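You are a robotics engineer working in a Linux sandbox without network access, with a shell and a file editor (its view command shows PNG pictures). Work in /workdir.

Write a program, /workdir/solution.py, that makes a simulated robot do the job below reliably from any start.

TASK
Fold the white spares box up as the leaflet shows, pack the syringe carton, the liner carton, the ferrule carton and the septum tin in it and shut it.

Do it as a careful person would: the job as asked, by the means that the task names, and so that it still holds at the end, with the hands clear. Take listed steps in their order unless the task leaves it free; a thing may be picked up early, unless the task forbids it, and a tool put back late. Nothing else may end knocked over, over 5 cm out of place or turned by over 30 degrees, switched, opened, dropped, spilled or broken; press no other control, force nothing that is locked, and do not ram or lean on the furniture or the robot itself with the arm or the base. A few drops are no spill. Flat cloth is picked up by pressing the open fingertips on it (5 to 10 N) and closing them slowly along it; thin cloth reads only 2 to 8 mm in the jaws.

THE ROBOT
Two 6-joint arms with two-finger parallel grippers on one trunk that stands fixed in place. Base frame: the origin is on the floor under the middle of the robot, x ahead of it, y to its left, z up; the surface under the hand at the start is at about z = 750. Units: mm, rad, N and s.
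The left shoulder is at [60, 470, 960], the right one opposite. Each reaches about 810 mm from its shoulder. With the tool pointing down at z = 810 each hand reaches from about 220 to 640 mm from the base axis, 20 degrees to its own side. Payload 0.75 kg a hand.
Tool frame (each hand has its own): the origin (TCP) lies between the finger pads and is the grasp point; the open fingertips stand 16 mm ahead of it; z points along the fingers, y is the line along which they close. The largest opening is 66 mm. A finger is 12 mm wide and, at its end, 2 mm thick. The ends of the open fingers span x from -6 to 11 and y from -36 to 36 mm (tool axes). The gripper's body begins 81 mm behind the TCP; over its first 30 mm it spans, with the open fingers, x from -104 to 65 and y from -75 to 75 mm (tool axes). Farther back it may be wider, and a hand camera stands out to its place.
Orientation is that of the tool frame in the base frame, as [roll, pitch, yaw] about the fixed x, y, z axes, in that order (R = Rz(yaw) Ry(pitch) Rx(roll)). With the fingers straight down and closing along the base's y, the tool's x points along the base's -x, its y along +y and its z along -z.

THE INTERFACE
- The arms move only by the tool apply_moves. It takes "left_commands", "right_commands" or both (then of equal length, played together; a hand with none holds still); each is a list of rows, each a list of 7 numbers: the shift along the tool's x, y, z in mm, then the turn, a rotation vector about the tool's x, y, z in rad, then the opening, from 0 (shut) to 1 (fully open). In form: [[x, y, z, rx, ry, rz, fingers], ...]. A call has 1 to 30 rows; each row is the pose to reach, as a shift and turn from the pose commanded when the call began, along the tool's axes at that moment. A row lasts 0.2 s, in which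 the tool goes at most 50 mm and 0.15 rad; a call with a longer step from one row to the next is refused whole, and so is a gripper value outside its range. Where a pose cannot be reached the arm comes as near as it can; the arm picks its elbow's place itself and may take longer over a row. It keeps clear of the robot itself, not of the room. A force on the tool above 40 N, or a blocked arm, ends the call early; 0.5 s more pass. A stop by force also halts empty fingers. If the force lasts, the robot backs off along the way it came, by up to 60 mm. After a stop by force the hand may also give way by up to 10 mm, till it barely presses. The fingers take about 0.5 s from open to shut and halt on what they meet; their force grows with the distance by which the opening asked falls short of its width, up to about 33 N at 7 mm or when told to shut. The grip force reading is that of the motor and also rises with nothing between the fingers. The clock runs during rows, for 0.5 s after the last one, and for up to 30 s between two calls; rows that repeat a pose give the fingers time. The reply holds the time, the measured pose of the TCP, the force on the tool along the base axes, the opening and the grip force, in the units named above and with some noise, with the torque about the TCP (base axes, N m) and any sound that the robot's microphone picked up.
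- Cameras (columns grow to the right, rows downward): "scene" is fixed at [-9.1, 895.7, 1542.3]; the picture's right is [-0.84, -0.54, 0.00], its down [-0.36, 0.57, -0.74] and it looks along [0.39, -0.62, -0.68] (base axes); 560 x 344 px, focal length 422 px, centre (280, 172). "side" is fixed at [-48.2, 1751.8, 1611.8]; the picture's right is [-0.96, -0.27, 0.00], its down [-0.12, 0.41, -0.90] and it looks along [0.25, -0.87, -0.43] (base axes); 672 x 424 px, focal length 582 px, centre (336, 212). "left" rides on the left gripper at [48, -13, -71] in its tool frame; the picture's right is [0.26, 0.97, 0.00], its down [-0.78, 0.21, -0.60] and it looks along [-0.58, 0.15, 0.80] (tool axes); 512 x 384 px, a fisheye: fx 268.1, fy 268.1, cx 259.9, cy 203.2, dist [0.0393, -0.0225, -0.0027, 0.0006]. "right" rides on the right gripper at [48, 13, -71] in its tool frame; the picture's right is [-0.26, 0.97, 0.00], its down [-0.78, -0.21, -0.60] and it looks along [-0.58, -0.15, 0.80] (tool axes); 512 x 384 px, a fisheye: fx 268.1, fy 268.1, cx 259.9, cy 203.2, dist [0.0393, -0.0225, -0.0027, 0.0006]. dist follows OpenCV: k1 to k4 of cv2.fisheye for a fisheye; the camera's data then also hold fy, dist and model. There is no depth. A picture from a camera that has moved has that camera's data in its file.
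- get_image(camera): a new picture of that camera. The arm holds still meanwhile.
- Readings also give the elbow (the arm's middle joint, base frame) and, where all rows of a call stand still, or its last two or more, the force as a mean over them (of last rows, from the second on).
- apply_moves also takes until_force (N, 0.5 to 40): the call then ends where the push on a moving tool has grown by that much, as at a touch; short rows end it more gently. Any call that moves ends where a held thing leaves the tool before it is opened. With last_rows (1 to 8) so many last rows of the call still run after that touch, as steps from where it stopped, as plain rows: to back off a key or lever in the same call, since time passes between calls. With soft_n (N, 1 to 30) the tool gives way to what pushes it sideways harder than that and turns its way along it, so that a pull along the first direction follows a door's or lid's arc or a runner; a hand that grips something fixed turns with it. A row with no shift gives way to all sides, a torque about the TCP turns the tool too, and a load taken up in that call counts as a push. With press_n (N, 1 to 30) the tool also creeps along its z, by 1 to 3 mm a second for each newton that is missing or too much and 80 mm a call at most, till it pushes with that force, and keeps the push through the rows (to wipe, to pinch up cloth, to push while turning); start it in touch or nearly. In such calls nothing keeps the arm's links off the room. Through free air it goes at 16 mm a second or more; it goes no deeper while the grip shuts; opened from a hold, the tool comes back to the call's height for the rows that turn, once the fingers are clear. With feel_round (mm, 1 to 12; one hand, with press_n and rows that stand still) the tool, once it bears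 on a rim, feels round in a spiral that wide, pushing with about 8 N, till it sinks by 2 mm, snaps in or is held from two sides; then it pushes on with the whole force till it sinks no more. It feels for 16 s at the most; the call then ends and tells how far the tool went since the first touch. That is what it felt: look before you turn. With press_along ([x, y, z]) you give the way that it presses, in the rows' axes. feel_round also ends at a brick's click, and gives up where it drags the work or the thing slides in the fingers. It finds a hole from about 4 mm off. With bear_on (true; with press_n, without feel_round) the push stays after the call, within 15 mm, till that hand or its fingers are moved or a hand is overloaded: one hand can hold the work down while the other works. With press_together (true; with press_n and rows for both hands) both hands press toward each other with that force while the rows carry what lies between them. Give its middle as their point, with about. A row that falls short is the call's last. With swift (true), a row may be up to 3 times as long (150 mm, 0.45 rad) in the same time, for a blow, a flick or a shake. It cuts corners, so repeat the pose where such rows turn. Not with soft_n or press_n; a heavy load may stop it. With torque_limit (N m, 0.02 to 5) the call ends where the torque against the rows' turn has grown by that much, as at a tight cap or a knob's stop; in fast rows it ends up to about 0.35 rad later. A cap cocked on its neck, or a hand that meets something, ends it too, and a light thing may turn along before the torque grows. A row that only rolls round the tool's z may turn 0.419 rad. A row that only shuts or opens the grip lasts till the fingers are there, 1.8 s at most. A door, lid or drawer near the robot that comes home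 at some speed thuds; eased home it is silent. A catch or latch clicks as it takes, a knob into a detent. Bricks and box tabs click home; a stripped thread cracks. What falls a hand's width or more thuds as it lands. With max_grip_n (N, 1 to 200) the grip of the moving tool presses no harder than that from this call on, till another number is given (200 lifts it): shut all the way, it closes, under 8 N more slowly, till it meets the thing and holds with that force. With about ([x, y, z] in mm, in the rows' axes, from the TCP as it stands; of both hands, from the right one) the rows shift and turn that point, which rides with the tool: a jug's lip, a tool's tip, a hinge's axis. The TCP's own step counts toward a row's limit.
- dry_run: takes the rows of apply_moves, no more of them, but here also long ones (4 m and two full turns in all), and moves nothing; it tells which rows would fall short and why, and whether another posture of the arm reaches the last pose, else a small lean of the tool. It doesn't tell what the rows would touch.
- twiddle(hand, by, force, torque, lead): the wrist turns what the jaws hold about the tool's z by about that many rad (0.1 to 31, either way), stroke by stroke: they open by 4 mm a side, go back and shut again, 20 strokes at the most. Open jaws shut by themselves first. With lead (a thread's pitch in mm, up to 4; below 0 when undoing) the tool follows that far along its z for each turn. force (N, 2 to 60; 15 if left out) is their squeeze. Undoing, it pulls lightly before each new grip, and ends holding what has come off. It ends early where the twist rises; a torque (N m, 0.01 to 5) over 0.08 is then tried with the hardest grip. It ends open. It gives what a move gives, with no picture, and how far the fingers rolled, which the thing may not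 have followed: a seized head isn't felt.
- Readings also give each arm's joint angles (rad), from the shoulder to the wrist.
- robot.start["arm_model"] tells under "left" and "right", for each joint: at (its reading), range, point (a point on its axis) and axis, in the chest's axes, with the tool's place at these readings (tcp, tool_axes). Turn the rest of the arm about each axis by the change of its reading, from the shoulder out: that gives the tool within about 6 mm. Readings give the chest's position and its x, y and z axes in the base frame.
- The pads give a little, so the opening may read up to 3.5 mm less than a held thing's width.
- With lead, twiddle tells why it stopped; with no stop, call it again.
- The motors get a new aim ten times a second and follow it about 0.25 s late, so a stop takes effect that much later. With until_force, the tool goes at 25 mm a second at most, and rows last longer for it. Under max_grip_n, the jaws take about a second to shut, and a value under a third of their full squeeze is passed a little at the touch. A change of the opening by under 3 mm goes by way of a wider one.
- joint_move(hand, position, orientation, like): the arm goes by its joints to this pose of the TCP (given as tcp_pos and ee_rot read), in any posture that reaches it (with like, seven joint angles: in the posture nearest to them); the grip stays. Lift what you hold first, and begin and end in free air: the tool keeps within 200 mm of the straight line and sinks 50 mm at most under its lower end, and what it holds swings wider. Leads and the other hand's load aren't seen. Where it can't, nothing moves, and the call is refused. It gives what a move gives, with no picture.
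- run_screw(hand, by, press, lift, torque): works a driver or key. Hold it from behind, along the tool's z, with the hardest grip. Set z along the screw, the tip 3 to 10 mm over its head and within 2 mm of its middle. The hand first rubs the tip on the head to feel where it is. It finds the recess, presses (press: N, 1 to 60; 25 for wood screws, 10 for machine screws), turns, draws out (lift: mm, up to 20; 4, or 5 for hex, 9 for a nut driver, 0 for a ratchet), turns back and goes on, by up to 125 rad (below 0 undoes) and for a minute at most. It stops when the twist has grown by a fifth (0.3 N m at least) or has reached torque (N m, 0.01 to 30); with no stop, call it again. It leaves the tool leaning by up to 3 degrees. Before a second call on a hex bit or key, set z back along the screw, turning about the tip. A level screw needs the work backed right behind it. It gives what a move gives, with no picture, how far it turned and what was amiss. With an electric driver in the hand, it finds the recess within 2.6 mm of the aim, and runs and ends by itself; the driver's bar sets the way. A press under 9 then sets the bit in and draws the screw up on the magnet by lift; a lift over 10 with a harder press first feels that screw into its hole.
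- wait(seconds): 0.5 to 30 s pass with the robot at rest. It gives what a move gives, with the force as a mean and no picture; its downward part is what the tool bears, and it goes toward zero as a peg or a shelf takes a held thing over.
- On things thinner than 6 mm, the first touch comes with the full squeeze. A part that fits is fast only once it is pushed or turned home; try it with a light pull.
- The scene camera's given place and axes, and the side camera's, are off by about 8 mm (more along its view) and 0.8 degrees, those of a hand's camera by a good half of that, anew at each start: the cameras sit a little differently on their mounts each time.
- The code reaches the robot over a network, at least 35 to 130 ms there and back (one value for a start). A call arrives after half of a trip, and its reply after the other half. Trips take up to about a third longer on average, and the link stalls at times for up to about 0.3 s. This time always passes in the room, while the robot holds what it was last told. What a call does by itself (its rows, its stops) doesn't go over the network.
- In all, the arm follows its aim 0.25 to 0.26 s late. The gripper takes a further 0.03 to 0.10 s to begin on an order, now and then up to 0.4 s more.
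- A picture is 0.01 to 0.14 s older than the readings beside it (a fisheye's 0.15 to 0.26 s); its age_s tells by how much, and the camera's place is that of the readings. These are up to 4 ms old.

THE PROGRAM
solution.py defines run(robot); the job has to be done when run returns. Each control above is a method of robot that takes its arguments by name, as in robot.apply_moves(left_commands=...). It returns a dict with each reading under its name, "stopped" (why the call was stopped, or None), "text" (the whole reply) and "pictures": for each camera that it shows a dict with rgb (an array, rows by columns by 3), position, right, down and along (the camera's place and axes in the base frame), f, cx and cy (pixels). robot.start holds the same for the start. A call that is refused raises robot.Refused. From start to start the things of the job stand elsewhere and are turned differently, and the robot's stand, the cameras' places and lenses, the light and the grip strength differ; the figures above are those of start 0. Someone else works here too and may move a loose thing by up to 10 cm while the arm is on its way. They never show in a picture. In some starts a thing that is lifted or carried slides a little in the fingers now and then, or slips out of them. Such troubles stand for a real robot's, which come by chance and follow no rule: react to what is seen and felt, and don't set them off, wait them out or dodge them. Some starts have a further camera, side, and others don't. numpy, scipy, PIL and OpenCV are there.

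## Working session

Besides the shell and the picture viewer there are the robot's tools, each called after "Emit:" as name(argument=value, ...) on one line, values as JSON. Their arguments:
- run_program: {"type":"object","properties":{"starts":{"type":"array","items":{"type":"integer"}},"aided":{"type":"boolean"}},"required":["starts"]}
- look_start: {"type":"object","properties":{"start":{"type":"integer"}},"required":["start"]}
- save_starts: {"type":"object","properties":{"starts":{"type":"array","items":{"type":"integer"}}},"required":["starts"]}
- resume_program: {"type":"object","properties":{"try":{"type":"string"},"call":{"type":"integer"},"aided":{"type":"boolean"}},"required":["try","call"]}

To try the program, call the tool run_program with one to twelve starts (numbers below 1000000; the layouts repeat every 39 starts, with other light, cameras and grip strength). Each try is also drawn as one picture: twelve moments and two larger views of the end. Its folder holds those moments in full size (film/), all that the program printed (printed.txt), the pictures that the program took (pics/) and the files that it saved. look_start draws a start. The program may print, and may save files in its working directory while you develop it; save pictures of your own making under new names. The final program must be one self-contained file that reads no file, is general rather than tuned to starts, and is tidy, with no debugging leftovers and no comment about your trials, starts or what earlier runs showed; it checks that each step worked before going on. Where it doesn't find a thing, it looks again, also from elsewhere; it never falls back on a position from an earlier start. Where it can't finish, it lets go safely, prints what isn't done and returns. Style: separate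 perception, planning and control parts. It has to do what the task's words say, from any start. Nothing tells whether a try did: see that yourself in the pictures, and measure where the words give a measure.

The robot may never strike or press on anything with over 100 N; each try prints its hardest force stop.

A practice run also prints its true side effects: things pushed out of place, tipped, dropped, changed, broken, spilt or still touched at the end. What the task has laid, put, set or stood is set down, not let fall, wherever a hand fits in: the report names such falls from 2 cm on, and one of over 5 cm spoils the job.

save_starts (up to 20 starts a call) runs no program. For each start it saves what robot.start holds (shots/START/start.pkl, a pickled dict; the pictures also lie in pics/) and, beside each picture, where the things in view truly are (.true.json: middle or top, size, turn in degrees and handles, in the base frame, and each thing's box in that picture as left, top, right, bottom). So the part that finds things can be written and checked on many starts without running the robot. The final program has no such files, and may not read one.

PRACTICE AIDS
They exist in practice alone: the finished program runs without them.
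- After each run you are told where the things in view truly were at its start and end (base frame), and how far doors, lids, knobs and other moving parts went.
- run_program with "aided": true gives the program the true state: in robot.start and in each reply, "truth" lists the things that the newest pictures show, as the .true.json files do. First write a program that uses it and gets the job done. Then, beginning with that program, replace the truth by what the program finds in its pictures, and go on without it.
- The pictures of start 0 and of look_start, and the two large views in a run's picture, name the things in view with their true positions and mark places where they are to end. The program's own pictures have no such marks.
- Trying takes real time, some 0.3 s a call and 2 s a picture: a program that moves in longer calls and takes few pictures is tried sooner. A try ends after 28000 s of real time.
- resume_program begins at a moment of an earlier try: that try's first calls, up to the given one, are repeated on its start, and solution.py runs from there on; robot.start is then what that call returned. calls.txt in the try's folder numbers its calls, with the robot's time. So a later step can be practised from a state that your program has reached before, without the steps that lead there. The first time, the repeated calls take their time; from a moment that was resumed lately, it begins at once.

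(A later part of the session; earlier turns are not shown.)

```bash
cd /workdir; cat new/f_plan.py new/g_arm.py
```

```text
# =====================================================================================
# Planning: the tool's paths, and places for the box that both arms can work at
# =====================================================================================

TIP_MIDDLE = 2.6                    # the middle of the fingertips along the tool's x
INNER, MIDDLE, OUTER = -1, 0, 1     # which fingertip a point is meant for
DECK_X, DECK_Z = 192.0, 822.0       # front and top of the robot's own deck
FREE_DEPTH = 372.0                  # from the bench's near edge to the leaflet and the glassware
SLANT = -48.0                       # the right hand's tilt at the front wall


class Step:
    """A pose for the tool to pass, with the fingers' opening in mm (None: as before).
    Where it bears on something, it is to push down with that many newtons."""

    def __init__(self, T, opening=None, push=0.0):
        self.T, self.opening, self.push = T, opening, push

    def raised(self, mm):
        return Step(pose(None, mm * Z) @ self.T, self.opening)

    def drawn_back(self, mm):
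        return Step(self.T @ pose(None, -mm * Z), self.opening)


def xz(x, z):
    return vec(x, 0, z)


def tool_pose(point, along, closing, opening=0.0, finger=MIDDLE, flip=1):
    """The pose that has a fingertip at the point; the OUTER finger is the one on the closing axis' far side."""
    z = unit(along)
    y = flip * unit(np.asarray(closing, float) - z * (z @ closing))
    R = np.c_[np.cross(y, z), y, z]
    return pose(R, np.asarray(point, float) - R @ (TIP_MIDDLE, flip * finger * opening / 2, TIP))


def spring_back(held):
    """The angle at which a crease comes to rest after it was held at an angle."""
    return 0.62 * max(held - 11.0, 0.0)


class Crease:
    """Paths in the plane across a level crease: x leads out along the flat flap and z up, from the hinge's axis.
    A tool with a positive tilt leans over the panel that the flap hangs on; lean tips it along the crease."""

    def __init__(self, floor, name, flip=1, along=0.0, lean=0.0):
        p = PANELS[name]
        across = np.cross(Z, p.outward)
        self.frame = floor @ pose(np.c_[p.outward, across, Z], p.hinge + along * across)
        self.name, self.length, self.flip, self.lean = name, p.length, flip, lean

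    @staticmethod
    def on_flap(angle, r, outside=0.0):
        return xz(r * cos(angle) + outside * sin(angle), r * sin(angle) - outside * cos(angle))

    def tool(self, point, tilt, opening=0.0, finger=MIDDLE):
        along = xz(sin(tilt), -cos(tilt)) * cos(self.lean) + Y * sin(self.lean)
        return self.frame @ tool_pose(point, along, xz(cos(tilt), sin(tilt)), opening, finger, self.flip)

    def step(self, point, tilt, opening=0.0, finger=MIDDLE, push=0.0):
        return Step(self.tool(point, tilt, opening, finger), opening, push)

    def abreast(self, point, tilt, push=0.0):
        """A step with the open fingers side by side along the crease."""
        return Step(self.frame @ tool_pose(point, xz(sin(tilt), -cos(tilt)), Y, flip=self.flip), FULL_OPENING, push)

    def fingertips(self, T, opening):
        """Where the inner and the outer fingertip of a tool's pose lie."""
        return apply(inv(self.frame) @ T, [(TIP_MIDDLE, k * self.flip * opening / 2, TIP) for k in (INNER, OUTER)])


class Grip:
    """A hold on a panel, given as the tool's pose in the blank's flat coordinates."""

    def __init__(self, floor, angles, name, held):
        self.floor, self.angles, self.name, self.held = floor, dict(angles), name, held

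    @classmethod
    def at(cls, floor, angles, name, point, along, flip):
        return cls(floor, angles, name, tool_pose((*point, CARD / 2), (*along, 0), Z, flip=flip))

    @classmethod
    def taken(cls, floor, angles, name, T):
        return cls(floor, angles, name, inv(panel_poses(floor, angles)[name]) @ T)

    def step(self, angles=None, opening=0.0, push=0.0):
        return Step(panel_poses(self.floor, {**self.angles, **(angles or {})})[self.name] @ self.held, opening, push)

    def path(self, *keys, push=0.0):
        """Steps that take the folds from their angles through each set of new ones."""
        steps, last = [], self.angles
        for key in keys:
            count = int(max(abs(key[h] - last[h]) for h in key) / 9) + 1
            steps += [self.step({**last, **{h: last[h] + t * (key[h] - last[h]) for h in key}}, 0.0, push)
                      for t in np.arange(1, count + 1) / count]
            last = {**last, **key}
        return steps


def grips_on(floor, angles, name):
    """The ways to hold an upright side, an ear, a wing or the raised lid's flap, each with its demerit."""
    panel = PANELS[name]
    s = np.sign(panel.hinge[0])
    if name.startswith("side"):
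        ways = [((s * 130, 0), (-s * cos(lean), sin(lean)), abs(lean)) for lean in (0, -15, 15)]
    elif name.startswith("ear"):
        ways = [((s * 128.5, panel.hinge[1] + 39 * panel.outward[1]), (-s, 0), 0)]
    elif name.startswith("wing"):
        ways = [((s * 125.5, 256), (-s * sin(lean), -cos(lean)), abs(lean - 20)) for lean in (0, 10, 20, 30)]
    else:
        ways = [((0, 319), (sin(lean), -cos(lean)), abs(lean)) for lean in (0, -15, 15)]
    return [(Grip.at(floor, angles, name, point, along, flip), cost) for point, along, cost in ways for flip in (1, -1)]


def front_point(front, top, inner, r, outside=0.0):
    """A point of the inner wall, r from its hinge, in the plane across the front wall's crease."""
    return (Crease.on_flap(front, PANELS["front"].length) + Crease.on_flap(front + top, PANELS["top"].length)
            + Crease.on_flap(front + top + inner, r, outside))


def hand_points(opening):
    """Points on the fingers and on the front of the gripper's body, in the tool's frame."""
    fingers = [(x, s * (opening / 2 + y), TIP - back) for s in (-1, 1)
               for x, y, back in ((TIP_MIDDLE, 1, 0), (0, 8, 20), (0, 12, 45), (0, 12, 70))]
    return np.array(fingers + [(x, y, -81) for x in (-104, -62, -20, 22, 65) for y in (-75, -38, 0, 38, 75)], float)


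def box_points(poses):
    """Points all over the box, some 20 mm apart."""
    points = []
    for name, panel in PANELS.items():
        low, high = panel.outline.min(0), panel.outline.max(0)
        grid = np.meshgrid(*[np.linspace(a, b, int((b - a) / 20) + 2) for a, b in zip(low, high)], [CARD / 2])
        points.append(apply(poses[name], np.stack(grid, -1).reshape(-1, 3)))
    return np.vstack(points)


class Workplace:
    """What stands round the box, and what follows from it for paths and places."""

    def __init__(self):
        self.edge, self.tray = DECK_X, None

    @property
    def far(self):
        return self.edge + FREE_DEPTH

    def clearance(self, arm, step):
        """How far the hand keeps from the deck, its own arm's foot and the things at the back of the bench."""
        p = apply(step.T, hand_points(step.opening or 0.0))
        deck = np.maximum(p[:, 0] - DECK_X, p[:, 2] - DECK_Z)
        foot = np.linalg.norm(p[:, :2] - arm.chain.shoulder[:2], axis=1) - 105
        back = self.far + 0.55 * (p[:, 2] - TABLE_Z) - p[:, 0]
        return min(deck.min(), foot.min(), back.min())

    def ease(self, arm, steps):
        """How comfortably an arm follows a path: up to 1, and below 0 where it cannot."""
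        q, joints, wrist = arm.posture(steps[0].T), np.pi, np.pi
        for step in steps:
            q = None if q is None else arm.eye.joints(step.T, q)
            if q is None:
                return -2.0
            joints, wrist = min(joints, arm.chain.margin(q), (q[2] - 0.35) / 2), min(wrist, abs(q[4]))
        room = min(self.clearance(arm, step) for step in steps)
        return min((joints - 0.02) / 0.25, 0.3 + wrist / 0.4, room / 15, 1.0)

    def choose(self, arm, ways, path):
        """Of some ways, each with its demerit, the number of the one whose path suits the arm best."""
        merits = [self.ease(arm, path(way)) - cost / 100 for way, cost in ways]
        if max(merits) < -1:
            raise Trouble(f"the {arm.side} arm has no room for the move")
        return int(np.argmax(merits))

    def clear_of_tray(self, x, y, yaw, half_width, front, gap):
        """The first place from y on at which the box, reaching so far to its front, keeps a gap to the tray."""
        def footprint(y):
            return Patch(apply(flat_pose(x, y, 0, yaw), (0, (100 - front) / 2, 0)), yaw, (2 * half_width, 100 + front, 0))

        while self.tray and self.tray.gap(footprint(y)) < gap:
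            y += 2.0
        return x, y, yaw

    def place_for_first_side(self, floor):
        yaw = yaw_of(floor)
        reach = box_points(panel_poses(flat_pose(0, 0, 0, yaw), {}))[:, 0].max()
        return self.clear_of_tray(min(self.edge + 190, self.far - reach - 5), max(floor[1, 3], 280), yaw, 120, 192, 10)

    def place_for_ears(self):
        x = np.clip(self.edge + 165, 408, self.far - 138)
        return self.clear_of_tray(x, x - 110, 0.0, 110, 192, 10)

    def place_for_front(self, angle):
        """A place as near to the right arm as the tray allows, with the front wall at an angle."""
        x, front, gap = (382, 192, 32) if angle < 20 else (362, 85 + 28 / np.tan(np.radians(angle)), 12)
        return self.clear_of_tray(max(self.edge + 112, x), 235, -10.0, 93, front, gap)

    def place_for_lid(self):
        return self.clear_of_tray(np.clip(self.edge + 135, 390, self.far - 138), 225, -5.0, 93, 85, 20)


def way_through_air(arm, target, obstacles):
    """Steps to a target with the joints turning evenly, lifted where the hand would come near the box or the bench."""
    q0, q1 = arm.q_aim, arm.posture(target.T)
    if arm.chain.margin(q1) < 0.01:
        raise Trouble(f"the {arm.side} arm cannot reach {target.T[:3, 3].round()}")
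    count = int(max(np.abs(q1 - q0).max() / 0.12, np.linalg.norm(target.T[:3, 3] - arm.aim.T[:3, 3]) / 18)) + 1
    poses = [arm.eye.tool(q0 + t * (q1 - q0)) for t in np.linspace(0, 1, count + 1)]
    hand, needed = hand_points(max(target.opening, arm.aim.opening)), []
    for T in poses:
        p = apply(T, hand)
        near = np.linalg.norm(p[:, None, :2] - obstacles[None, :, :2], axis=2) < 32
        below = np.where(near, obstacles[None, :, 2] + 14, TABLE_Z + 45).max(1, initial=TABLE_Z + 45)
        needed.append(T[2, 3] + (below - p[:, 2]).max())
    needed = ndimage.maximum_filter1d(needed, 3)
    heights = np.minimum(np.maximum.accumulate(needed), np.maximum.accumulate(needed[::-1])[::-1])
    return [Step(T, arm.aim.opening if k == 0 else target.opening).raised(max(h - T[2, 3], 0.0))
            for k, (T, h) in enumerate(zip(poses, heights))] + [target]


# =====================================================================================
# Control: true poses become rows, with the joints' lag and the wanted push allowed for
# =====================================================================================

class Arm:
    """One arm. Friction keeps each joint short of its command, by an amount that is learnt on the way."""

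    GIVE = vec(0, 1 / 520e3, 1 / 450e3, 0, 0, 0)    # rad per N mm

    def __init__(self, start, side, chain, eye):
        self.side, self.chain, self.eye = side, chain, eye
        self.read(start)
        self.command = chain.forward(self.q)
        self.aim = Step(self.pose, FULL_OPENING)
        self.q_aim, self.way, self.learnt = self.q.copy(), np.zeros(6), np.zeros((2, 6))

    def read(self, reply):
        T = pose(Rotation.from_euler("xyz", reply[self.side + "_ee_rot"]).as_matrix(), reply[self.side + "_tcp_pos"])
        rough = np.array(reply[self.side + "_joint angles"])[Chain.USED]
        fine = self.chain.inverse(T, rough)
        self.q = fine if fine is not None and np.abs(fine - rough).max() < 0.02 else rough
        self.width = reply[self.side + "_grip_width"]
        self.squeeze = reply[self.side + "_gripper_force"]
        self.force, self.torque = (np.array(reply[self.side + key]) for key in ("_wrist_force", "_wrist_torque"))

    @property
    def pose(self):
        return self.eye.tool(self.q)

    def halted(self):
        """After a stop the commanded pose is the measured one."""
        self.command, self.q_aim, self.aim = self.chain.forward(self.q), self.q, Step(self.pose, self.aim.opening)

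    def _shares(self):
        return np.array([1 + self.way, 1 - self.way]) / 2

    def lag(self, q):
        """By how much (rad) each joint stays off its command, for the way in which it last moved."""
        weight = self.eye.loads(q)[0]
        usual = np.array([[-2.5, 4, -6, -3, 0, -3], [2.2, 6.5 * weight, 8, 3, 6, 3]]) / 1000
        return ((usual + self.learnt) * self._shares()).sum(0)

    def bend(self, q, step):
        """By how much (rad) the joints must be aimed beyond a step for the tool to push down there."""
        return -step.push * self.chain.jacobian(q, apply(step.T, TIP * Z))[2] * self.GIVE

    def learn(self, gain):
        self.learnt += gain * self._shares() * np.clip(self.q - self.q_aim, -0.015, 0.015)

    def posture(self, T):
        """The joints for a pose, with the wrist bent the usual way if its limits allow; None out of reach."""
        q = self.eye.joints(T, np.zeros(6))
        if q is None:
            return None
        flipped = self.eye.joints(T, q * (1, 1, 1, 1, -1, 1) - np.pi * np.sign(q) * (0, 0, 0, 1, 0, 1))
        return max((wrap(p, 2 * np.pi) for p in (q, flipped)), key=lambda p: min(self.chain.margin(p), 0.5) + 0.2 * (p[4] > 0))

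    def sample(self, steps, speed, turn):
        """Steps for single rows, at speed mm and turn degrees a second at the most."""
        rows, last = [], self.aim
        for step in steps:
            opening = last.opening if step.opening is None else step.opening
            move = to_six(inv(last.T) @ step.T)
            shift = np.linalg.norm(step.T[:3, 3] - last.T[:3, 3]) + 0.4 * abs(step.push - last.push)
            seconds = max(shift / speed, np.degrees(np.linalg.norm(move[3:])) / turn)
            n = max(1, int(np.ceil(seconds / 0.2 - 1e-6)))
            rows += [Step(blend(last.T, step.T, t), opening if opening == 0 else last.opening + t * (opening - last.opening),
                          last.push + t * (step.push - last.push)) for t in np.arange(1, n + 1) / n]
            last = rows[-1]
        return rows

    def commands(self, steps):
        """The poses to command and the openings, one for each step."""
        planned, q = [], self.q_aim
        for step in steps:
            q = self.eye.joints(step.T, q)
            if self.chain.margin(q) < 0.01:
                raise Trouble(f"the {self.side} arm cannot reach {step.T[:3, 3].round()}")
            planned.append(q)
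        out = []
        for step, q in zip(steps, planned):
            self.way = np.clip(self.way + (q - self.q_aim) / 0.0015, -1, 1)
            if step.push > 2:
                self.way[1] = 1
            out.append((self.chain.forward(q - self.lag(q) + self.bend(q, step)), step.opening))
            self.q_aim, self.aim = q, step
        return out


class Robot:
    """Both arms and their cameras."""

    def __init__(self, robot):
        self.robot = robot
        chains = {side: Chain(robot.start, side) for side in ("left", "right")}
        self.tracker = Tracker(chains)
        self.arms = {side: Arm(robot.start, side, chains[side], self.tracker.eyes[side]) for side in chains}
        self.left, self.right = self.arms["left"], self.arms["right"]
        self.reply, self.clicks = robot.start, 0

    def _took(self, reply):
        self.reply = reply
        self.clicks += sum(line.count("click") for line in reply["text"].split("\n") if line.startswith("heard"))
        for arm in self.arms.values():
            arm.read(reply)

    def _play(self, plans, carrying=False, **options):
        """Sends each arm's commanded poses, in calls of at most 30 rows. Card that leaves the jaws ends a call,
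        and the rest is then sent anew; that is trouble only while something is carried."""
        length = max(len(p) for p in plans.values())
        rows = self._rows({arm: p + p[-1:] * (length - len(p)) for arm, p in plans.items()})
        while True:
            total = len(next(iter(rows.values())))
            n = -(-total // -(-total // 30))
            call = {arm.side + "_commands": [[*map(float, to_six(inv(arm.command) @ T)), float(np.clip(w / FULL_OPENING, 0, 1))]
                                             for T, w in r[:n]] for arm, r in rows.items()}
            self._took(self.robot.apply_moves(**call, **options))
            stopped = self.reply["stopped"]
            if stopped and (carrying or "left the tool" not in stopped):
                for arm in self.arms.values():
                    arm.halted()
                raise Trouble(stopped)
            if stopped:
                n = max(0, int(re.search(r"row (\d+)", stopped + " row 1").group(1)) - 2)
                for arm in self.arms.values():
                    rows.setdefault(arm, [(arm.command, arm.aim.opening)] * total)
                    arm.command = arm.chain.forward(arm.q)
                rows = self._rows({arm: r[n:] for arm, r in rows.items()})
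                continue
            for arm, r in rows.items():
                arm.command = r[n - 1][0]
            for line in self.reply["text"].split("\n"):
                if "out of reach" in line:
                    raise Trouble(line)
            if n == total:
                break
            rows = {arm: r[n:] for arm, r in rows.items()}
        for arm in plans:
            arm.q_aim = arm.chain.inverse(arm.chain.forward(arm.q_aim), arm.q)

    @staticmethod
    def _rows(plans):
        """Splits commanded poses into steps that are short enough for a row."""
        rows = {arm: [] for arm in plans}
        for k in range(len(next(iter(plans.values())))):
            before = {arm: p[k - 1][0] if k else arm.command for arm, p in plans.items()}
            moves = [to_six(inv(before[arm]) @ p[k][0]) for arm, p in plans.items()]
            n = int(max(max(np.linalg.norm(m[:3]) / 46, np.linalg.norm(m[3:]) / 0.14) for m in moves)) + 1
            for arm, p in plans.items():
                rows[arm] += [(blend(before[arm], p[k][0], t), p[k][1]) for t in np.arange(1, n + 1) / n]
        return rows

    def move(self, arm, steps, speed=150, turn=35, rest=0, **options):
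        self.move_both({arm: steps}, speed, turn, rest, **options)

    def move_both(self, paths, speed=150, turn=35, rest=0, late=False, **options):
        """With late, the fingers get their orders a row later, and so keep in step with the slower arm."""
        plans = {}
        for arm, steps in paths.items():
            rows = arm.sample(steps, speed, turn)
            if late:
                rows = [Step(now.T, before.opening, now.push) for before, now in zip([arm.aim] + rows, rows)] + rows[-1:]
            plans[arm] = arm.commands(rows + rows[-1:] * rest)
        self._play(plans, **options)

    def travel(self, arm, steps, speed=200, turn=38, rest=1, **options):
        """A move that ends in free air, where the joints' lag shows."""
        self.move(arm, steps, speed, turn, rest, **options)
        arm.learn(0.5)

    def go(self, arm, step):
        """Goes to a step through free air, over the box."""
        self.travel(arm, way_through_air(arm, step, box_points(self.tracker.poses())), speed=220, turn=40)

    def press(self, arm, step, force, push):
        """Pushes down on something, harder until the force is felt. step gives the step for a push."""
        self.move(arm, [step(push)], speed=25, rest=1)
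        for _ in range(4):
            if arm.force[2] > force - 2:
                break
            push += min(force - arm.force[2], 8)
            self.move(arm, [step(push)], speed=25, rest=1)
        return push

    def open(self, arm, opening, rest=2):
        """Moves the fingers alone."""
        self.move(arm, [Step(arm.aim.T, opening, arm.aim.push)], rest=rest)

    def wait(self, seconds):
        self._took(self.robot.wait(seconds=seconds))

    def jump(self, arm, T):
        """Goes to a pose by the joints, which also makes the commanded pose known."""
        q = arm.eye.joints(T, arm.q)
        arm.command = arm.chain.forward(q)
        self._took(self.robot.joint_move(hand=arm.side, position=arm.command[:3, 3].tolist(),
                                         orientation=Rotation.from_matrix(arm.command[:3, :3]).as_euler("xyz").tolist(),
                                         like=np.insert(q, 2, 0.0).tolist()))
        arm.q_aim, arm.aim = q, Step(T, arm.aim.opening)

    def picture(self, arm):
        return View(self.robot.get_image(camera=arm.side)["pictures"][arm.side])

    def shot(self, arm):
        view = self.picture(arm)
        return Shot(view, self.tracker.camera(view, arm.side, arm.q))
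```

```bash
cd /workdir; cat new/h_work.py new/i_fold.py new/y_job.py new/z_dev.py
```

```text
# =====================================================================================
# Control: looking, moving the box about, and trying again
# =====================================================================================

class Worker:
    """What all parts of the job need."""

    PARKED = {"left": tool_pose((420, 430, 930), -Z, Y), "right": tool_pose((350, -150, 950), -Z, Y)}

    def __init__(self, robot, bench):
        self.robot, self.bench = robot, bench
        self.tracker, self.left, self.right = robot.tracker, robot.left, robot.right

    @property
    def floor(self):
        return self.tracker.floor()

    def angle(self, name):
        return self.tracker.angles()[name]

    def in_box(self, point, along, closing, opening=FULL_OPENING, finger=MIDDLE, flip=1, push=0.0):
        """A step given in the frame of the box's floor."""
        return Step(self.floor @ tool_pose(point, along, closing, opening, finger, flip), opening, push)

    def park(self, arm):
        if np.linalg.norm(arm.aim.T[:3, 3] - self.PARKED[arm.side][:3, 3]) > 5:
            self.robot.go(arm, Step(self.PARKED[arm.side], FULL_OPENING))

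    def over_box(self, y=0, height=190):
        return self.in_box((10, y, height), (-0.25, 0, -1), Y)

    def look(self, arm, stand, moved=4.0, **folds):
        """Finds the box and its folds from the step that stand gives for the box's place. For each fold that is named,
        some angles are tried. Where the box is not seen, or has been moved, it looks again."""
        guesses = [dict(zip(folds, angles)) for angles in itertools.product(*folds.values())]
        self.tracker.box_may_move(moved, moved / 3)
        others = [lambda: stand().drawn_back(45)] + [lambda y=y: self.over_box(y, 230) for y in (0, 90, -60) if arm is self.left]
        view = stand
        for _ in range(8):
            self.robot.go(arm, view())
            before = self.floor
            if self.tracker.see_box(self.robot.picture(arm), arm.side, arm.q, guesses):
                if view is stand and np.abs(self.floor - before)[:3, 3].max() < 15:
                    return
                view, guesses = stand, [{}]
            elif others:
                self.tracker.box_may_move(6, 2)
                view = others.pop(0)
            else:
                break
        raise Trouble("the box cannot be made out")

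    def let_go(self):
        """Frees both hands from whatever they touch, and lifts them."""
        for arm in (self.left, self.right):
            arm.halted()
            away = Step(arm.pose, min(arm.width + 20, FULL_OPENING))
            steps = [away.raised(2), away.raised(2), away.drawn_back(45).raised(15)] if arm.pose[2, 3] < TABLE_Z + 200 else [away]
            for step in steps:
                try:
                    self.robot.move(arm, [step], speed=60, rest=1)
                except Trouble:
                    continue
        for arm in (self.left, self.right):
            self.robot.jump(arm, arm.pose)
        self.tracker.box_may_move(10, 3)

    def until(self, done, action, tries, aim):
        """Repeats an action till a check finds that it has worked."""
        for attempt in range(tries + 1):
            try:
                if done():
                    return
                if attempt < tries:
                    action()
            except Trouble as trouble:
                print(f"Trying again to {aim}: {trouble}")
                self.let_go()
        raise Trouble(f"could not {aim}")

    def take(self, name, path, **folds):
        """Takes hold of a panel with the left hand, in the way that suits a path best."""
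        def grips():
            return grips_on(self.floor, self.tracker.angles(), name)

        def stand(grip):
            return grip.step(opening=40).drawn_back(60)

        way = self.bench.choose(self.left, grips(), lambda grip: [stand(grip)] + path(grip))
        self.look(self.left, lambda: stand(grips()[way][0]), **folds)
        grip = grips()[way][0]
        self.robot.travel(self.left, [grip.step(opening=26).drawn_back(mm) for mm in (35, 0)], speed=80)
        self.robot.open(self.left, 0)
        if not 0.7 < self.left.width < 5:
            raise Trouble(f"no hold on {name}")
        return grip

    def release(self, arm, opening=22, back=60):
        self.robot.open(arm, opening, rest=1)
        self.robot.move(arm, [arm.aim.drawn_back(back)])

    def is_at(self, place, mm=12):
        return np.linalg.norm(self.floor[:2, 3] - place[:2]) < mm and abs(yaw_of(self.floor) - place[2]) < mm / 2

    def drag(self, place):
        """Slides the flat blank to a place with the fingertips pressed on its floor."""
        arm, robot = self.left, self.robot
        self.look(arm, lambda: self.in_box((0, 0, 90), -Z, Y))
        fingers, level = tool_pose((0, 0, CARD), -Z, Y), self.floor[2, 3]
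        robot.travel(arm, [Step(self.floor @ fingers).raised(7)])
        robot.move(arm, [Step(self.floor @ fingers, push=18)], speed=25, rest=1)
        hold, aim = inv(self.floor) @ arm.pose, np.array(place)
        for _ in range(3):
            robot.move(arm, [Step(flat_pose(*aim[:2], level, aim[2]) @ fingers, push=18)], speed=50, turn=15, rest=1)
            now = arm.pose @ inv(hold)
            now = vec(*now[:2, 3], yaw_of(now))
            if np.abs(now - place).max() < 5:
                break
            aim += np.clip(place - now, -25, 25)
        self.tracker.place_box(*now, 8, 2)
        there = Step(self.floor @ fingers)
        robot.move(arm, [Step(there.T, push=9), there.raised(80)])

    def slide(self, place):
        """Slides the box to a place by its upright right side."""
        def path(grip):
            goal = flat_pose(*place[:2], grip.floor[2, 3] + 1, place[2])
            shift = [blend(pose(None, Z) @ grip.floor, goal, t) @ inv(grip.floor) for t in np.linspace(0, 1, 6)]
            return [Step(T @ grip.step().T, 0) for T in shift]

        steps = path(self.take("side_r", path))
        self.robot.move(self.left, steps, speed=90, turn=20, rest=1, carrying=True)
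        self.tracker.place_box(*place, 4, 2)
        self.release(self.left)
        self.look(self.left, lambda: self.over_box(height=130))

    def bring_to(self, place, mm=12):
        self.until(lambda: self.is_at(place, mm), lambda: self.slide(place), 3, "move the box")


class Survey(Worker):
    """Finds the blank, the bench's edge and the tray, and learns how the left hand truly lies."""

    def settle_cameras(self):
        for arm in (self.left, self.right):
            view = View(self.robot.robot.start["pictures"][arm.side])
            for shift in ((30, 0, -20), (60, 30, -50), (0, -40, -50), None):
                if self.tracker.see_fingers(view, arm.side, arm.width) or shift is None:
                    break
                self.robot.jump(arm, pose(None, shift) @ arm.pose)
                view = self.robot.picture(arm)

    def find_blank(self):
        arm, tracker = self.left, self.tracker
        for x, y in ((370, 300), (390, 230), (400, 380), (430, 300)):
            self.robot.jump(arm, tool_pose((x, y, 1000), (-0.3, 0, -1), Y))
            self.robot.move(arm, [arm.aim], rest=1)
            view = self.robot.picture(arm)
            tracker.find_blank(view, arm.side, arm.q)
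            tracker.box_may_move(6, 1)
            if tracker.see_box(view, arm.side, arm.q):
                break
        else:
            raise Trouble("the box's blank was not found")
        tracker.box_may_move(20, 3)
        for stand in (((0, 60, 130), (-0.4, 0, -1), Y), ((-20, 0, 90), (0, -0.3, -1), (-1, 0.5, 0)),
                      ((20, 0, 90), (0, 0.4, -1), X), ((0, -30, 90), -Z, (0.5, 1, 0))):
            if self.bench.ease(arm, [self.in_box(*stand)]) > 0:
                self.look(arm, lambda: self.in_box(*stand), moved=0.0)

    def find_edge(self):
        for x, y in ((370, 270), (400, 200), (420, 330)):
            self.robot.go(self.left, Step(tool_pose((x, y, 960), (-0.65, 0, -1), Y), FULL_OPENING))
            edge = find_bench_edge(self.robot.shot(self.left), y)
            if edge is not None:
                self.bench.edge = edge
                return
        raise Trouble("the bench's edge was not found")

    def find_tray(self):
        shots = []
        for stands in (((380, -60), (380, -200)), ((450, -260), (440, -100), (330, -130))):
            for x, y in stands:
                self.robot.go(self.right, Step(tool_pose((x, y, 950), (-0.2, (y + 200) / 500, -1), Y), FULL_OPENING))
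                shots.append(self.robot.shot(self.right))
            self.bench.tray = find_tray(shots)
            if self.bench.tray:
                self.park(self.right)
                return
        raise Trouble("the tray was not found")


# =====================================================================================
# Control: folding
# =====================================================================================

class Folder(Worker):
    """Raises flat flaps from the bench and bends them far enough for them to stay."""

    RAISED = 19.5       # from this angle on a fingertip fits under a flap's edge

    def crease(self, name, tilts, leans=(0,)):
        """Gives a function for the crease at the box's place, with the turn of the hand that suits these tilts."""
        ways = [((flip, lean), abs(lean) * 1.5) for lean in leans for flip in (1, -1)]

        def path(way):
            crease = Crease(self.floor, name, way[0], lean=way[1])
            return [crease.step(xz(25 - 0.9 * t, 5 + 0.3 * t), t, 50 - 0.8 * t) for t in tilts]

        flip, lean = ways[self.bench.choose(self.left, ways, path)][0]
        return lambda: Crease(self.floor, name, flip, lean=lean)

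    def look_at_flap(self, name, most):
        crease = self.crease(name, range(-5, 31, 5))
        self.look(self.left, lambda: crease().step(xz(PANELS[name].length - 10, 85), 0, FULL_OPENING),
                  **{name: np.arange(0, most + 1, 10)})
        return self.angle(name)

    def pinch(self, name):
        """Sets one fingertip on the panel beside the crease and the other on the bench beside the flap's edge,
        squeezes the flap between them and rolls the hand, so that the edge is lifted."""
        arm, robot, crease = self.left, self.robot, self.crease(name, range(-5, 31, 5))()
        n, roll = crease.length * cos(self.angle(name)), 30 if name == "side_r" else 36
        opening, tilt, beside = min(FULL_OPENING, n + 18.5), -4.6, xz(n + 3.5, -CARD / 2)
        robot.travel(arm, [crease.step(beside + z * Z, tilt, opening, OUTER) for z in (30, 7)], speed=100)
        push = robot.press(arm, lambda push: crease.step(beside, tilt, opening, OUTER, push), 22, 14)
        moments = []
        for _ in range(12):
            tilt += 0.45
            robot.move(arm, [crease.step(beside, tilt, opening, OUTER, push)])
            moments.append(crease.frame[:3, 1] @ arm.torque)
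            inner, outer = crease.fingertips(arm.pose, arm.width)
            if len(moments) > 1 and (moments[-1] > min(np.median(moments[:-1]) + 0.45, 0.5) or inner[2] - outer[2] < 2.1):
                break
        squeeze = max(3.1, outer[0] - n + 6.5)
        shut = opening - squeeze
        robot.move(arm, [Step(crease.tool(beside - 0.6 * squeeze * X, tilt, opening - 0.6 * squeeze, OUTER), shut, push)], rest=1)
        pivot, inset = crease.fingertips(arm.aim.T, arm.width + 1)[0], arm.width + 1 - n

        def rolled(by, lift=0):
            span = inset * cos(by) + np.sqrt(n * n - (inset * sin(by))**2)
            return crease.tool(pivot + xz(-by / 12, lift), tilt + by, span, INNER)

        robot.move(arm, [Step(rolled(by), shut, push) for by in (1, 2.5, 4.5, 7, 10, 14, *np.arange(roll, 16, -5)[::-1])], turn=28)
        if arm.squeeze > 1.5:
            robot.wait(3)
        robot.move(arm, [Step(rolled(roll, 3), shut), Step(rolled(roll, 14), FULL_OPENING),
                         crease.step(xz(n / 2, 60), 0.6 * roll, FULL_OPENING)], speed=100)

    def fork(self, crease):
        """Slips a finger beyond the raised edge and shuts on the flap while standing it up; gives the hold's radius."""
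        arm, robot, angle = self.left, self.robot, self.angle(crease.name)

        def edge(a):
            return crease.on_flap(a, crease.length, CARD / 2)

        def holding(a):
            span = drop * cos(a) / sin(a) + CARD / sin(a)
            return Step(crease.tool(edge(a) - drop * Z, 0, min(span, edge(a)[0]), OUTER), 0)

        drop = min(edge(angle)[2] - 3, 22)
        start, opening = edge(angle) + xz(5, -drop), np.clip(edge(angle)[0] + 12, 24, FULL_OPENING)
        robot.go(arm, crease.step(start + 60 * Z, 0, opening, OUTER))
        robot.travel(arm, [crease.step(start + z * Z, 0, opening, OUTER) for z in (20, 5)], speed=100)
        robot.move(arm, [crease.step(start, 0, opening, OUTER)], speed=30)
        robot.move(arm, [holding(angle)], rest=2)
        for part in ((angle + 4, angle + 8, 32), (40, 50), (62, 76, 90)):
            if part[-1] > angle:
                robot.move(arm, [holding(a) for a in part if angle < a <= part[-1]], speed=40)
        if not 0.7 < arm.width < 6:
            raise Trouble(f"no hold on {crease.name}")
        return crease.length - drop

    def fold_side(self, name):
        arm, robot, top = self.left, self.robot, 146
        if self.angle(name) < self.RAISED:
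            return self.pinch(name)
        crease = self.crease(name, range(0, 57, 7), (0, -10, 10, -18, 18))()
        radius = self.fork(crease)

        def holding(a, push=0.0):
            return crease.step(crease.on_flap(a, radius), a - 90, push=push)

        robot.move(arm, [holding(a, 4) for a in np.linspace(90, top, 7)[1:]], turn=25, rest=1)
        robot.wait(3)
        robot.move(arm, [holding(a) for a in np.linspace(top, spring_back(top), 7)[1:]], turn=25)
        self.tracker.expect(name, spring_back(top), 5)
        self.release(arm, back=50)

    def stand_side(self, name):
        def standing():
            return self.look_at_flap(name, 90) > 79

        self.until(standing, lambda: self.fold_side(name), 12, "fold a side up")

    def roll(self, name, top, hold, rest, **folds):
        """Takes an ear or a wing by its edge and turns it about its crease, far beyond where it is to rest."""
        grip = self.take(name, lambda grip: [grip.step()] + grip.path({name: top}), **folds)
        self.robot.move(self.left, grip.path({name: top}), rest=1)
        self.robot.wait(hold)
        self.robot.move(self.left, [grip.step({name: a}) for a in np.linspace(top, rest, 7)[1:]])
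        self.tracker.expect(name, rest, 6)
        self.release(self.left)

    def turn_ear_in(self, name, least):
        def far_enough():
            middle = PANELS[name].hinge * (0.2, 0.7, 0) + 110 * Z
            self.look(self.left, lambda: self.in_box(middle, -Z, Y), 6.0, **{name: np.arange(0, 101, 10)})
            return self.angle(name) > least

        def turn():
            self.roll(name, 164, 3, 88)

        if self.angle(name) < 20:
            self.until(iter((False, True, True, True)).__next__, turn, 3, "turn an ear in")
        self.until(far_enough, turn, 4, "turn an ear in")

    def fold_sides_and_ears(self):
        crease = Crease(self.floor, "side_r")
        if self.bench.ease(self.left, [crease.step(xz(crease.length + 8, 0), -5, FULL_OPENING, OUTER)]) < 0.8:
            self.drag(self.bench.place_for_first_side(self.floor))
        self.stand_side("side_r")
        self.bring_to(self.bench.place_for_ears(), 20)
        self.stand_side("side_l")
        for name, least in (("ear_lb", 60), ("ear_rb", 60), ("ear_rf", 80), ("ear_lf", 80)):
            self.turn_ear_in(name, least)


class FrontWall(Worker):
    """Both hands: the right one sweeps the front wall up and over, the left one pins the box and shuts the wall."""

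    def right_crease(self):
        return Crease(self.floor, "front", -1, along=-55)

    def left_crease(self):
        return Crease(self.floor, "front", -1, along=48, lean=-22)

    def see(self):
        self.look(self.left, lambda: self.in_box((0, -95, 175), -Z, Y), 6.0, front=np.arange(0, 91, 10), top=(0, 20, 40), inner=(0, 30))

    def sweep_path(self):
        """The right hand's steps from under the wall's edge till the inner wall leans over the floor."""
        crease, angle = self.right_crease(), self.angle("front")
        keys = [(a, 103, 0) for a in range(8, 51, 7)] + [(60, 99, 0), (70, 95, 10), (80, 91, 22), (90, 88, 34)]
        steps = [crease.step(crease.on_flap(a, r, 3), SLANT, w, INNER) for a, r, w in keys if a > angle - 10]
        return steps + [crease.step(xz(x, z), SLANT, w, INNER) for x, z, w in ((-15, 87, 45), (-31, 83, 50))]

    def pin_floor(self):
        def pin(height, push=0.0):
            return self.in_box((-25, 12, CARD + height), (0, -0.42, -1), Y, 20, push=push)

        self.robot.go(self.left, pin(90))
        self.robot.travel(self.left, [pin(7)], speed=100)
        self.robot.press(self.left, lambda push: pin(0, push), 16, 14)

    def scoop(self):
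        """Slips the shut fingers along the bench under the flat wall's edge."""
        arm, robot, crease = self.right, self.robot, self.right_crease()
        edge, low = 111.4, 2.4 * sin(-SLANT) - CARD / 2
        robot.travel(arm, [crease.step(xz(edge + 12, 25), SLANT, 0.5), crease.step(xz(edge + 9, 8), SLANT, 0.5)], speed=80)
        for x in (edge + 9, edge - 5):
            robot.move(arm, [crease.step(xz(x, low), SLANT, 0.5, push=6)], speed=25, rest=1)
        robot.move(arm, [crease.step(xz(edge - 7, low + 14), SLANT, 0.5)], speed=20)

    def sweep(self):
        """Sweeps the wall up as far as the right arm reaches; tells whether that is all the way."""
        arm, robot = self.right, self.robot
        self.robot.go(self.left, self.over_box(130, 170))
        for back, up in ((90, 60), (45, 25)):
            self.look(arm, lambda: Step(self.sweep_path()[0].T, FULL_OPENING).drawn_back(back).raised(up), 1.0)
        self.pin_floor()
        steps = self.sweep_path()
        reached = [step for step in itertools.takewhile(lambda step: self.bench.ease(arm, [step]) > 0.02, steps)]
        if len(reached) < 3:
            raise Trouble("the right arm has no room at the front wall")
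        if self.angle("front") < 8:
            self.scoop()
        else:
            robot.travel(arm, [steps[0].drawn_back(25)], speed=80)
        robot.move(arm, reached, speed=70)
        if len(reached) < len(steps):
            robot.wait(3)
            robot.move(arm, reached[::-1][:max(1, len(reached) // 2)] + [steps[0].drawn_back(60).raised(30)], speed=90)
            robot.move(self.left, [self.left.aim.raised(90)])
        return len(reached) == len(steps)

    def bend_over(self):
        """The right hand's lower finger backs the wall while the upper one shuts the inner wall down over the ears."""
        crease = self.right_crease()
        steps = [crease.step(crease.on_flap(94, 41 + (w - 19) / 8, 2.5), SLANT, w, OUTER) for w in (45, 30, 19)]
        for step in steps:
            self.robot.move(self.right, [step], speed=30, rest=1)
        self.robot.move(self.right, [Step(crease.tool(crease.on_flap(95, 42, 2.5), SLANT, 18, OUTER), 17, 14)], speed=30, rest=2)
        for name, angle in (("front", 90), ("top", 90), ("inner", 20)):
            self.tracker.expect(name, angle, 10)

    def shut_wall(self):
        """The left hand goes down astride the double wall and shuts it."""
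        arm, robot, crease = self.left, self.robot, self.left_crease()

        def astride(x, z, opening, push=0.0):
            return crease.step(xz(x, z), 0, opening, INNER, push)

        robot.move(arm, [arm.aim.raised(75)])
        robot.go(arm, astride(-36, 85, 50))
        robot.travel(arm, [astride(-36, 64, 50)], speed=70)
        robot.move(arm, [astride(-35, 46, 50), astride(-31, 32, 48, 4)], speed=40)
        robot.move(arm, [astride(-26, 18, 40, 9)], speed=30, rest=1)
        robot.move(arm, [astride(-24, 16, 28, 8), astride(-17, 12, 19, 5)], speed=15, rest=1)
        robot.move(arm, [crease.step(xz(-3.4, 12.5), 0, 7, push=2)], speed=15, rest=3)

    def press_home(self):
        """The right hand presses the wall's top down while the left one works its sides, till both tabs click."""
        left, right, robot = self.left, self.right, self.robot
        wall, top = self.left_crease(), self.right_crease()

        def beside(opening):
            robot.move(left, [wall.step(xz(-3.4, 11.5), 0, opening, push=8)], rest=4)

        robot.move(right, [Step(right.aim.T, 34)], rest=1)
        robot.move(right, [top.step(xz(25, 90), SLANT, 30)], speed=60)
        beside(12.5)
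        robot.travel(right, [top.step(xz(0, 80), SLANT, 1), top.step(xz(-12, 68), SLANT, 1)], speed=60)
        for x, z, push in ((-13, 55, 10), (-14, 54, 20), (-20, 52, 22), (-26, 50, 28), (-26, 50, 36), (-27, 50, 44)):
            if robot.clicks < 2 and right.force[2] < 26:
                robot.move(right, [top.step(xz(x, z), SLANT, 1, push=push)], speed=20, rest=2)
        for opening in (6, 10.5) * 4:
            if robot.clicks < 2:
                beside(opening)

    def roll_over(self):
        self.bring_to(self.bench.place_for_front(self.angle("front")))
        if not self.sweep():
            return
        self.bend_over()
        self.robot.clicks = 0
        self.shut_wall()
        if self.robot.clicks < 2:
            self.press_home()
        self.robot.move(self.right, [Step(self.right.aim.T, max(self.right.aim.opening, 1) + 14)], rest=1)
        self.robot.move(self.right, [self.right_crease().step(xz(40, 100), SLANT, 20)], speed=80)
        self.release(self.left, 40, 80)

    def locked(self):
        for name, angle in (("front", 90), ("top", 85), ("inner", 95)):
            if self.robot.clicks >= 2:
                self.tracker.expect(name, angle, 3)
        if self.robot.clicks >= 2:
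            self.look(self.left, lambda: self.in_box((0, -60, 130), -Z, Y))
            return self.angle("front") > 82
        self.see()
        return False

    def fold(self):
        self.robot.clicks = 0
        self.until(self.locked, self.roll_over, 4, "lock the front wall")


# =====================================================================================
# The job
# =====================================================================================

def stages(robot, bench):
    survey, folder, front = Survey(robot, bench), Folder(robot, bench), FrontWall(robot, bench)
    return [("cameras", survey.settle_cameras), ("blank", survey.find_blank), ("edge", survey.find_edge), ("tray", survey.find_tray),
            ("ears", folder.fold_sides_and_ears), ("front", front.fold)]


import pickle, time, sys, os, traceback
np.set_printoptions(suppress=True, linewidth=200)
SHORT = {'left side': 'side_l', 'right side': 'side_r', 'front wall': 'front', 'wall top': 'top', 'inner wall': 'inner', 'back wall': 'back', 'lid': 'lid', 'lid flap': 'flap',
         'left lid wing': 'wing_l', 'right lid wing': 'wing_r', 'left front ear': 'ear_lf', 'left back ear': 'ear_lb', 'right front ear': 'ear_rf', 'right back ear': 'ear_rb'}
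LONG = {v: k for k, v in SHORT.items()}
ABBR = dict(side_l='sl', side_r='sr', front='f', top='t', inner='i', back='b', lid='l', flap='fl', wing_l='wl', wing_r='wr', ear_lf='lf', ear_lb='lb', ear_rf='rf', ear_rb='rb')
START = int(os.getcwd().split('start')[-1].split('_')[0]) if 'start' in os.getcwd() else 0
V = START // 39
class Logged:
    def __init__(s, robot):
        s._r = robot; s.start = robot.start; s.Refused = robot.Refused; s.log = [('start', {}, robot.start)]; s.truth = {}; s.n = 0; s.clock = 0; s.cpu = 0; s.shown = {}
        s.take(robot.start)
    def take(s, r):
        s.clock = r.get('clock', s.clock)
        for t in r.get('truth') or []:
            s.truth[t['name'].replace('white spares box', 'box').replace('box ', '')] = (s.n, t)
    def __getattr__(s, k):
        f = getattr(s._r, k)
        def g(**a):
            r = f(**a); s.n += 1; s.log.append((k, a, r if k == 'get_image' else {**r, 'pictures': None})); s.take(r); return r
        return g
def where(depth=2):
    names = []
    for f in traceback.extract_stack()[:-depth][::-1]:
        if f.name not in ('_took', '_play', 'move_both', 'move', 'travel', '<lambda>', 'took', 'open', 'press', 'see_box', 'seen') and len(names) < 2: names.append(f.name)
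    return '<'.join(names)
def tstr(L):
    b = L.truth.get('box'); out = ''
    if b: out = f"{b[1]['centre'][0]:.0f},{b[1]['centre'][1]:.0f},{b[1]['centre'][2] - 751:.0f},y{b[1]['yaw']:.0f}" + ('' if b[0] == L.n else '?')
    for k, h in SHORT.items():
        if k in L.truth:
            a = round(L.truth[k][1]['now'])
            if a != L.shown.get(h, 0): out += f" {ABBR[h]}={a}"; L.shown[h] = a
    return out
def instrument(R):
    L, tr = R.robot, R.tracker; took, see = R._took, tr.see_box; last = {}
    def _took(reply):
        took(reply); B = inv(tr.floor()); s = ''
        for arm in R.arms.values():
            p = apply(B @ arm.pose, (2.6, 0, TIP)); key = (*p.round(0), round(arm.width))
            if key != last.get(arm.side) or arm.aim.push: s += f"{arm.side[0].upper()}({p[0]:.0f},{p[1]:.1f},{p[2]:.1f} w{arm.width:.1f} g{arm.squeeze:.0f} F{arm.force[2]:.0f}) "
            last[arm.side] = key
        print(L.n, f"{L.clock:.0f}s", where(), s + '|', tstr(L), *[l for l in reply['text'].split('\n') if l.startswith('heard')], ('STOP ' + reply['stopped'][:90]) if reply['stopped'] else '')
    def seen(view, side, near, guesses=({},)):
        pickle.dump(dict(x=tr.belief.x, P=tr.belief.P, side=side, near=near, guesses=guesses, n=L.n), open(f'see_{L.n}.pkl', 'wb'))
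        t = time.process_time(); ok = see(view, side, near, guesses); B = tr.floor(); s = ''
        b = L.truth.get('box')
        if b: s = f"d({B[0, 3] - b[1]['centre'][0]:.0f},{B[1, 3] - b[1]['centre'][1]:.0f},y{yaw_of(B) - b[1]['yaw']:.0f})"
        for h, a in tr.angles().items():
            t0 = L.truth.get(LONG[h]); true = t0[1]['now'] if t0 else None
            if h in guesses[0] or (true is not None and abs(a - true) > 4): s += f" {ABBR[h]}{a:.0f}" + (f"/{true:.0f}" + ('' if t0[0] == L.n else '?') + ('!!' if abs(a - true) > 4 else '') if t0 else '')
        print(L.n, 'SEE', where(), side[0], 'ok' if ok else 'FAIL', f"{tr.quality[0]:.0f} {tr.quality[1]:.2f} {time.process_time() - t:.1f}s at {B[0, 3]:.0f},{B[1, 3]:.0f},y{yaw_of(B):.0f}", s); return ok
    R._took, tr.see_box = _took, seen
def save_state(R, bench, tag):
    d = dict(x=R.tracker.belief.x, P=R.tracker.belief.P, start={k: v for k, v in R.robot.start.items() if k != 'pictures'}, truth=R.robot.truth, n=R.robot.n, clicks=R.clicks,
             edge=bench.edge, tray=bench.tray and (bench.tray.middle, bench.tray.yaw, bench.tray.size),
             arms={s: dict(command=a.command, aim=(a.aim.T, a.aim.opening, a.aim.push), q_aim=a.q_aim, way=a.way, learnt=a.learnt) for s, a in R.arms.items()})
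    pickle.dump(d, open(f'state_{tag}.pkl', 'wb')); print('STATE', tag, 'call', R.robot.n, f"{R.robot.clock:.0f}s cpu {time.process_time():.0f} real {time.time() - T0:.0f}")
def load_state(L, path):
    d = pickle.load(open(path, 'rb')); now = L.start; L.start = {**d['start'], **now}; R = Robot(L); bench = Workplace()
    R.tracker.belief.x, R.tracker.belief.P = d['x'], d['P']; L.truth = {**d['truth'], **L.truth}; L.n = d['n']; R.clicks = d['clicks']
    bench.edge, bench.tray = d['edge'], d['tray'] and Patch(*d['tray'])
    for s, a in R.arms.items():
        a.__dict__.update(d['arms'][s]); a.aim = Step(*a.aim)
    return R, bench
RESUME, LAST, T0 = None, None, time.time()
def run(robot):
    sys.stdout = open('more.txt', 'w', buffering=1)
    L = Logged(robot); R, bench = load_state(L, RESUME) if RESUME else (Robot(L), Workplace()); instrument(R)
    todo = stages(R, bench); tags = [t for t, _ in todo]
    if RESUME: todo = todo[tags.index(RESUME.split('state_')[1][:-4]) + 1:]
    try:
        for tag, stage in todo:
            stage(); save_state(R, bench, tag)
            if tag == 'tray':
                t = L.truth.get('grey picking tray'); print('BENCH edge', round(bench.edge), 'tray', bench.tray.middle, bench.tray.yaw, t and (t[1]['centre'], t[1]['yaw'] % 180))
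            if tag == LAST: break
        print('DONE')
    except Trouble as e: print('TROUBLE', e)
    except Exception: print('CRASH', traceback.format_exc())
    finally: pickle.dump(L.log, open('log.pkl', 'wb'))
```

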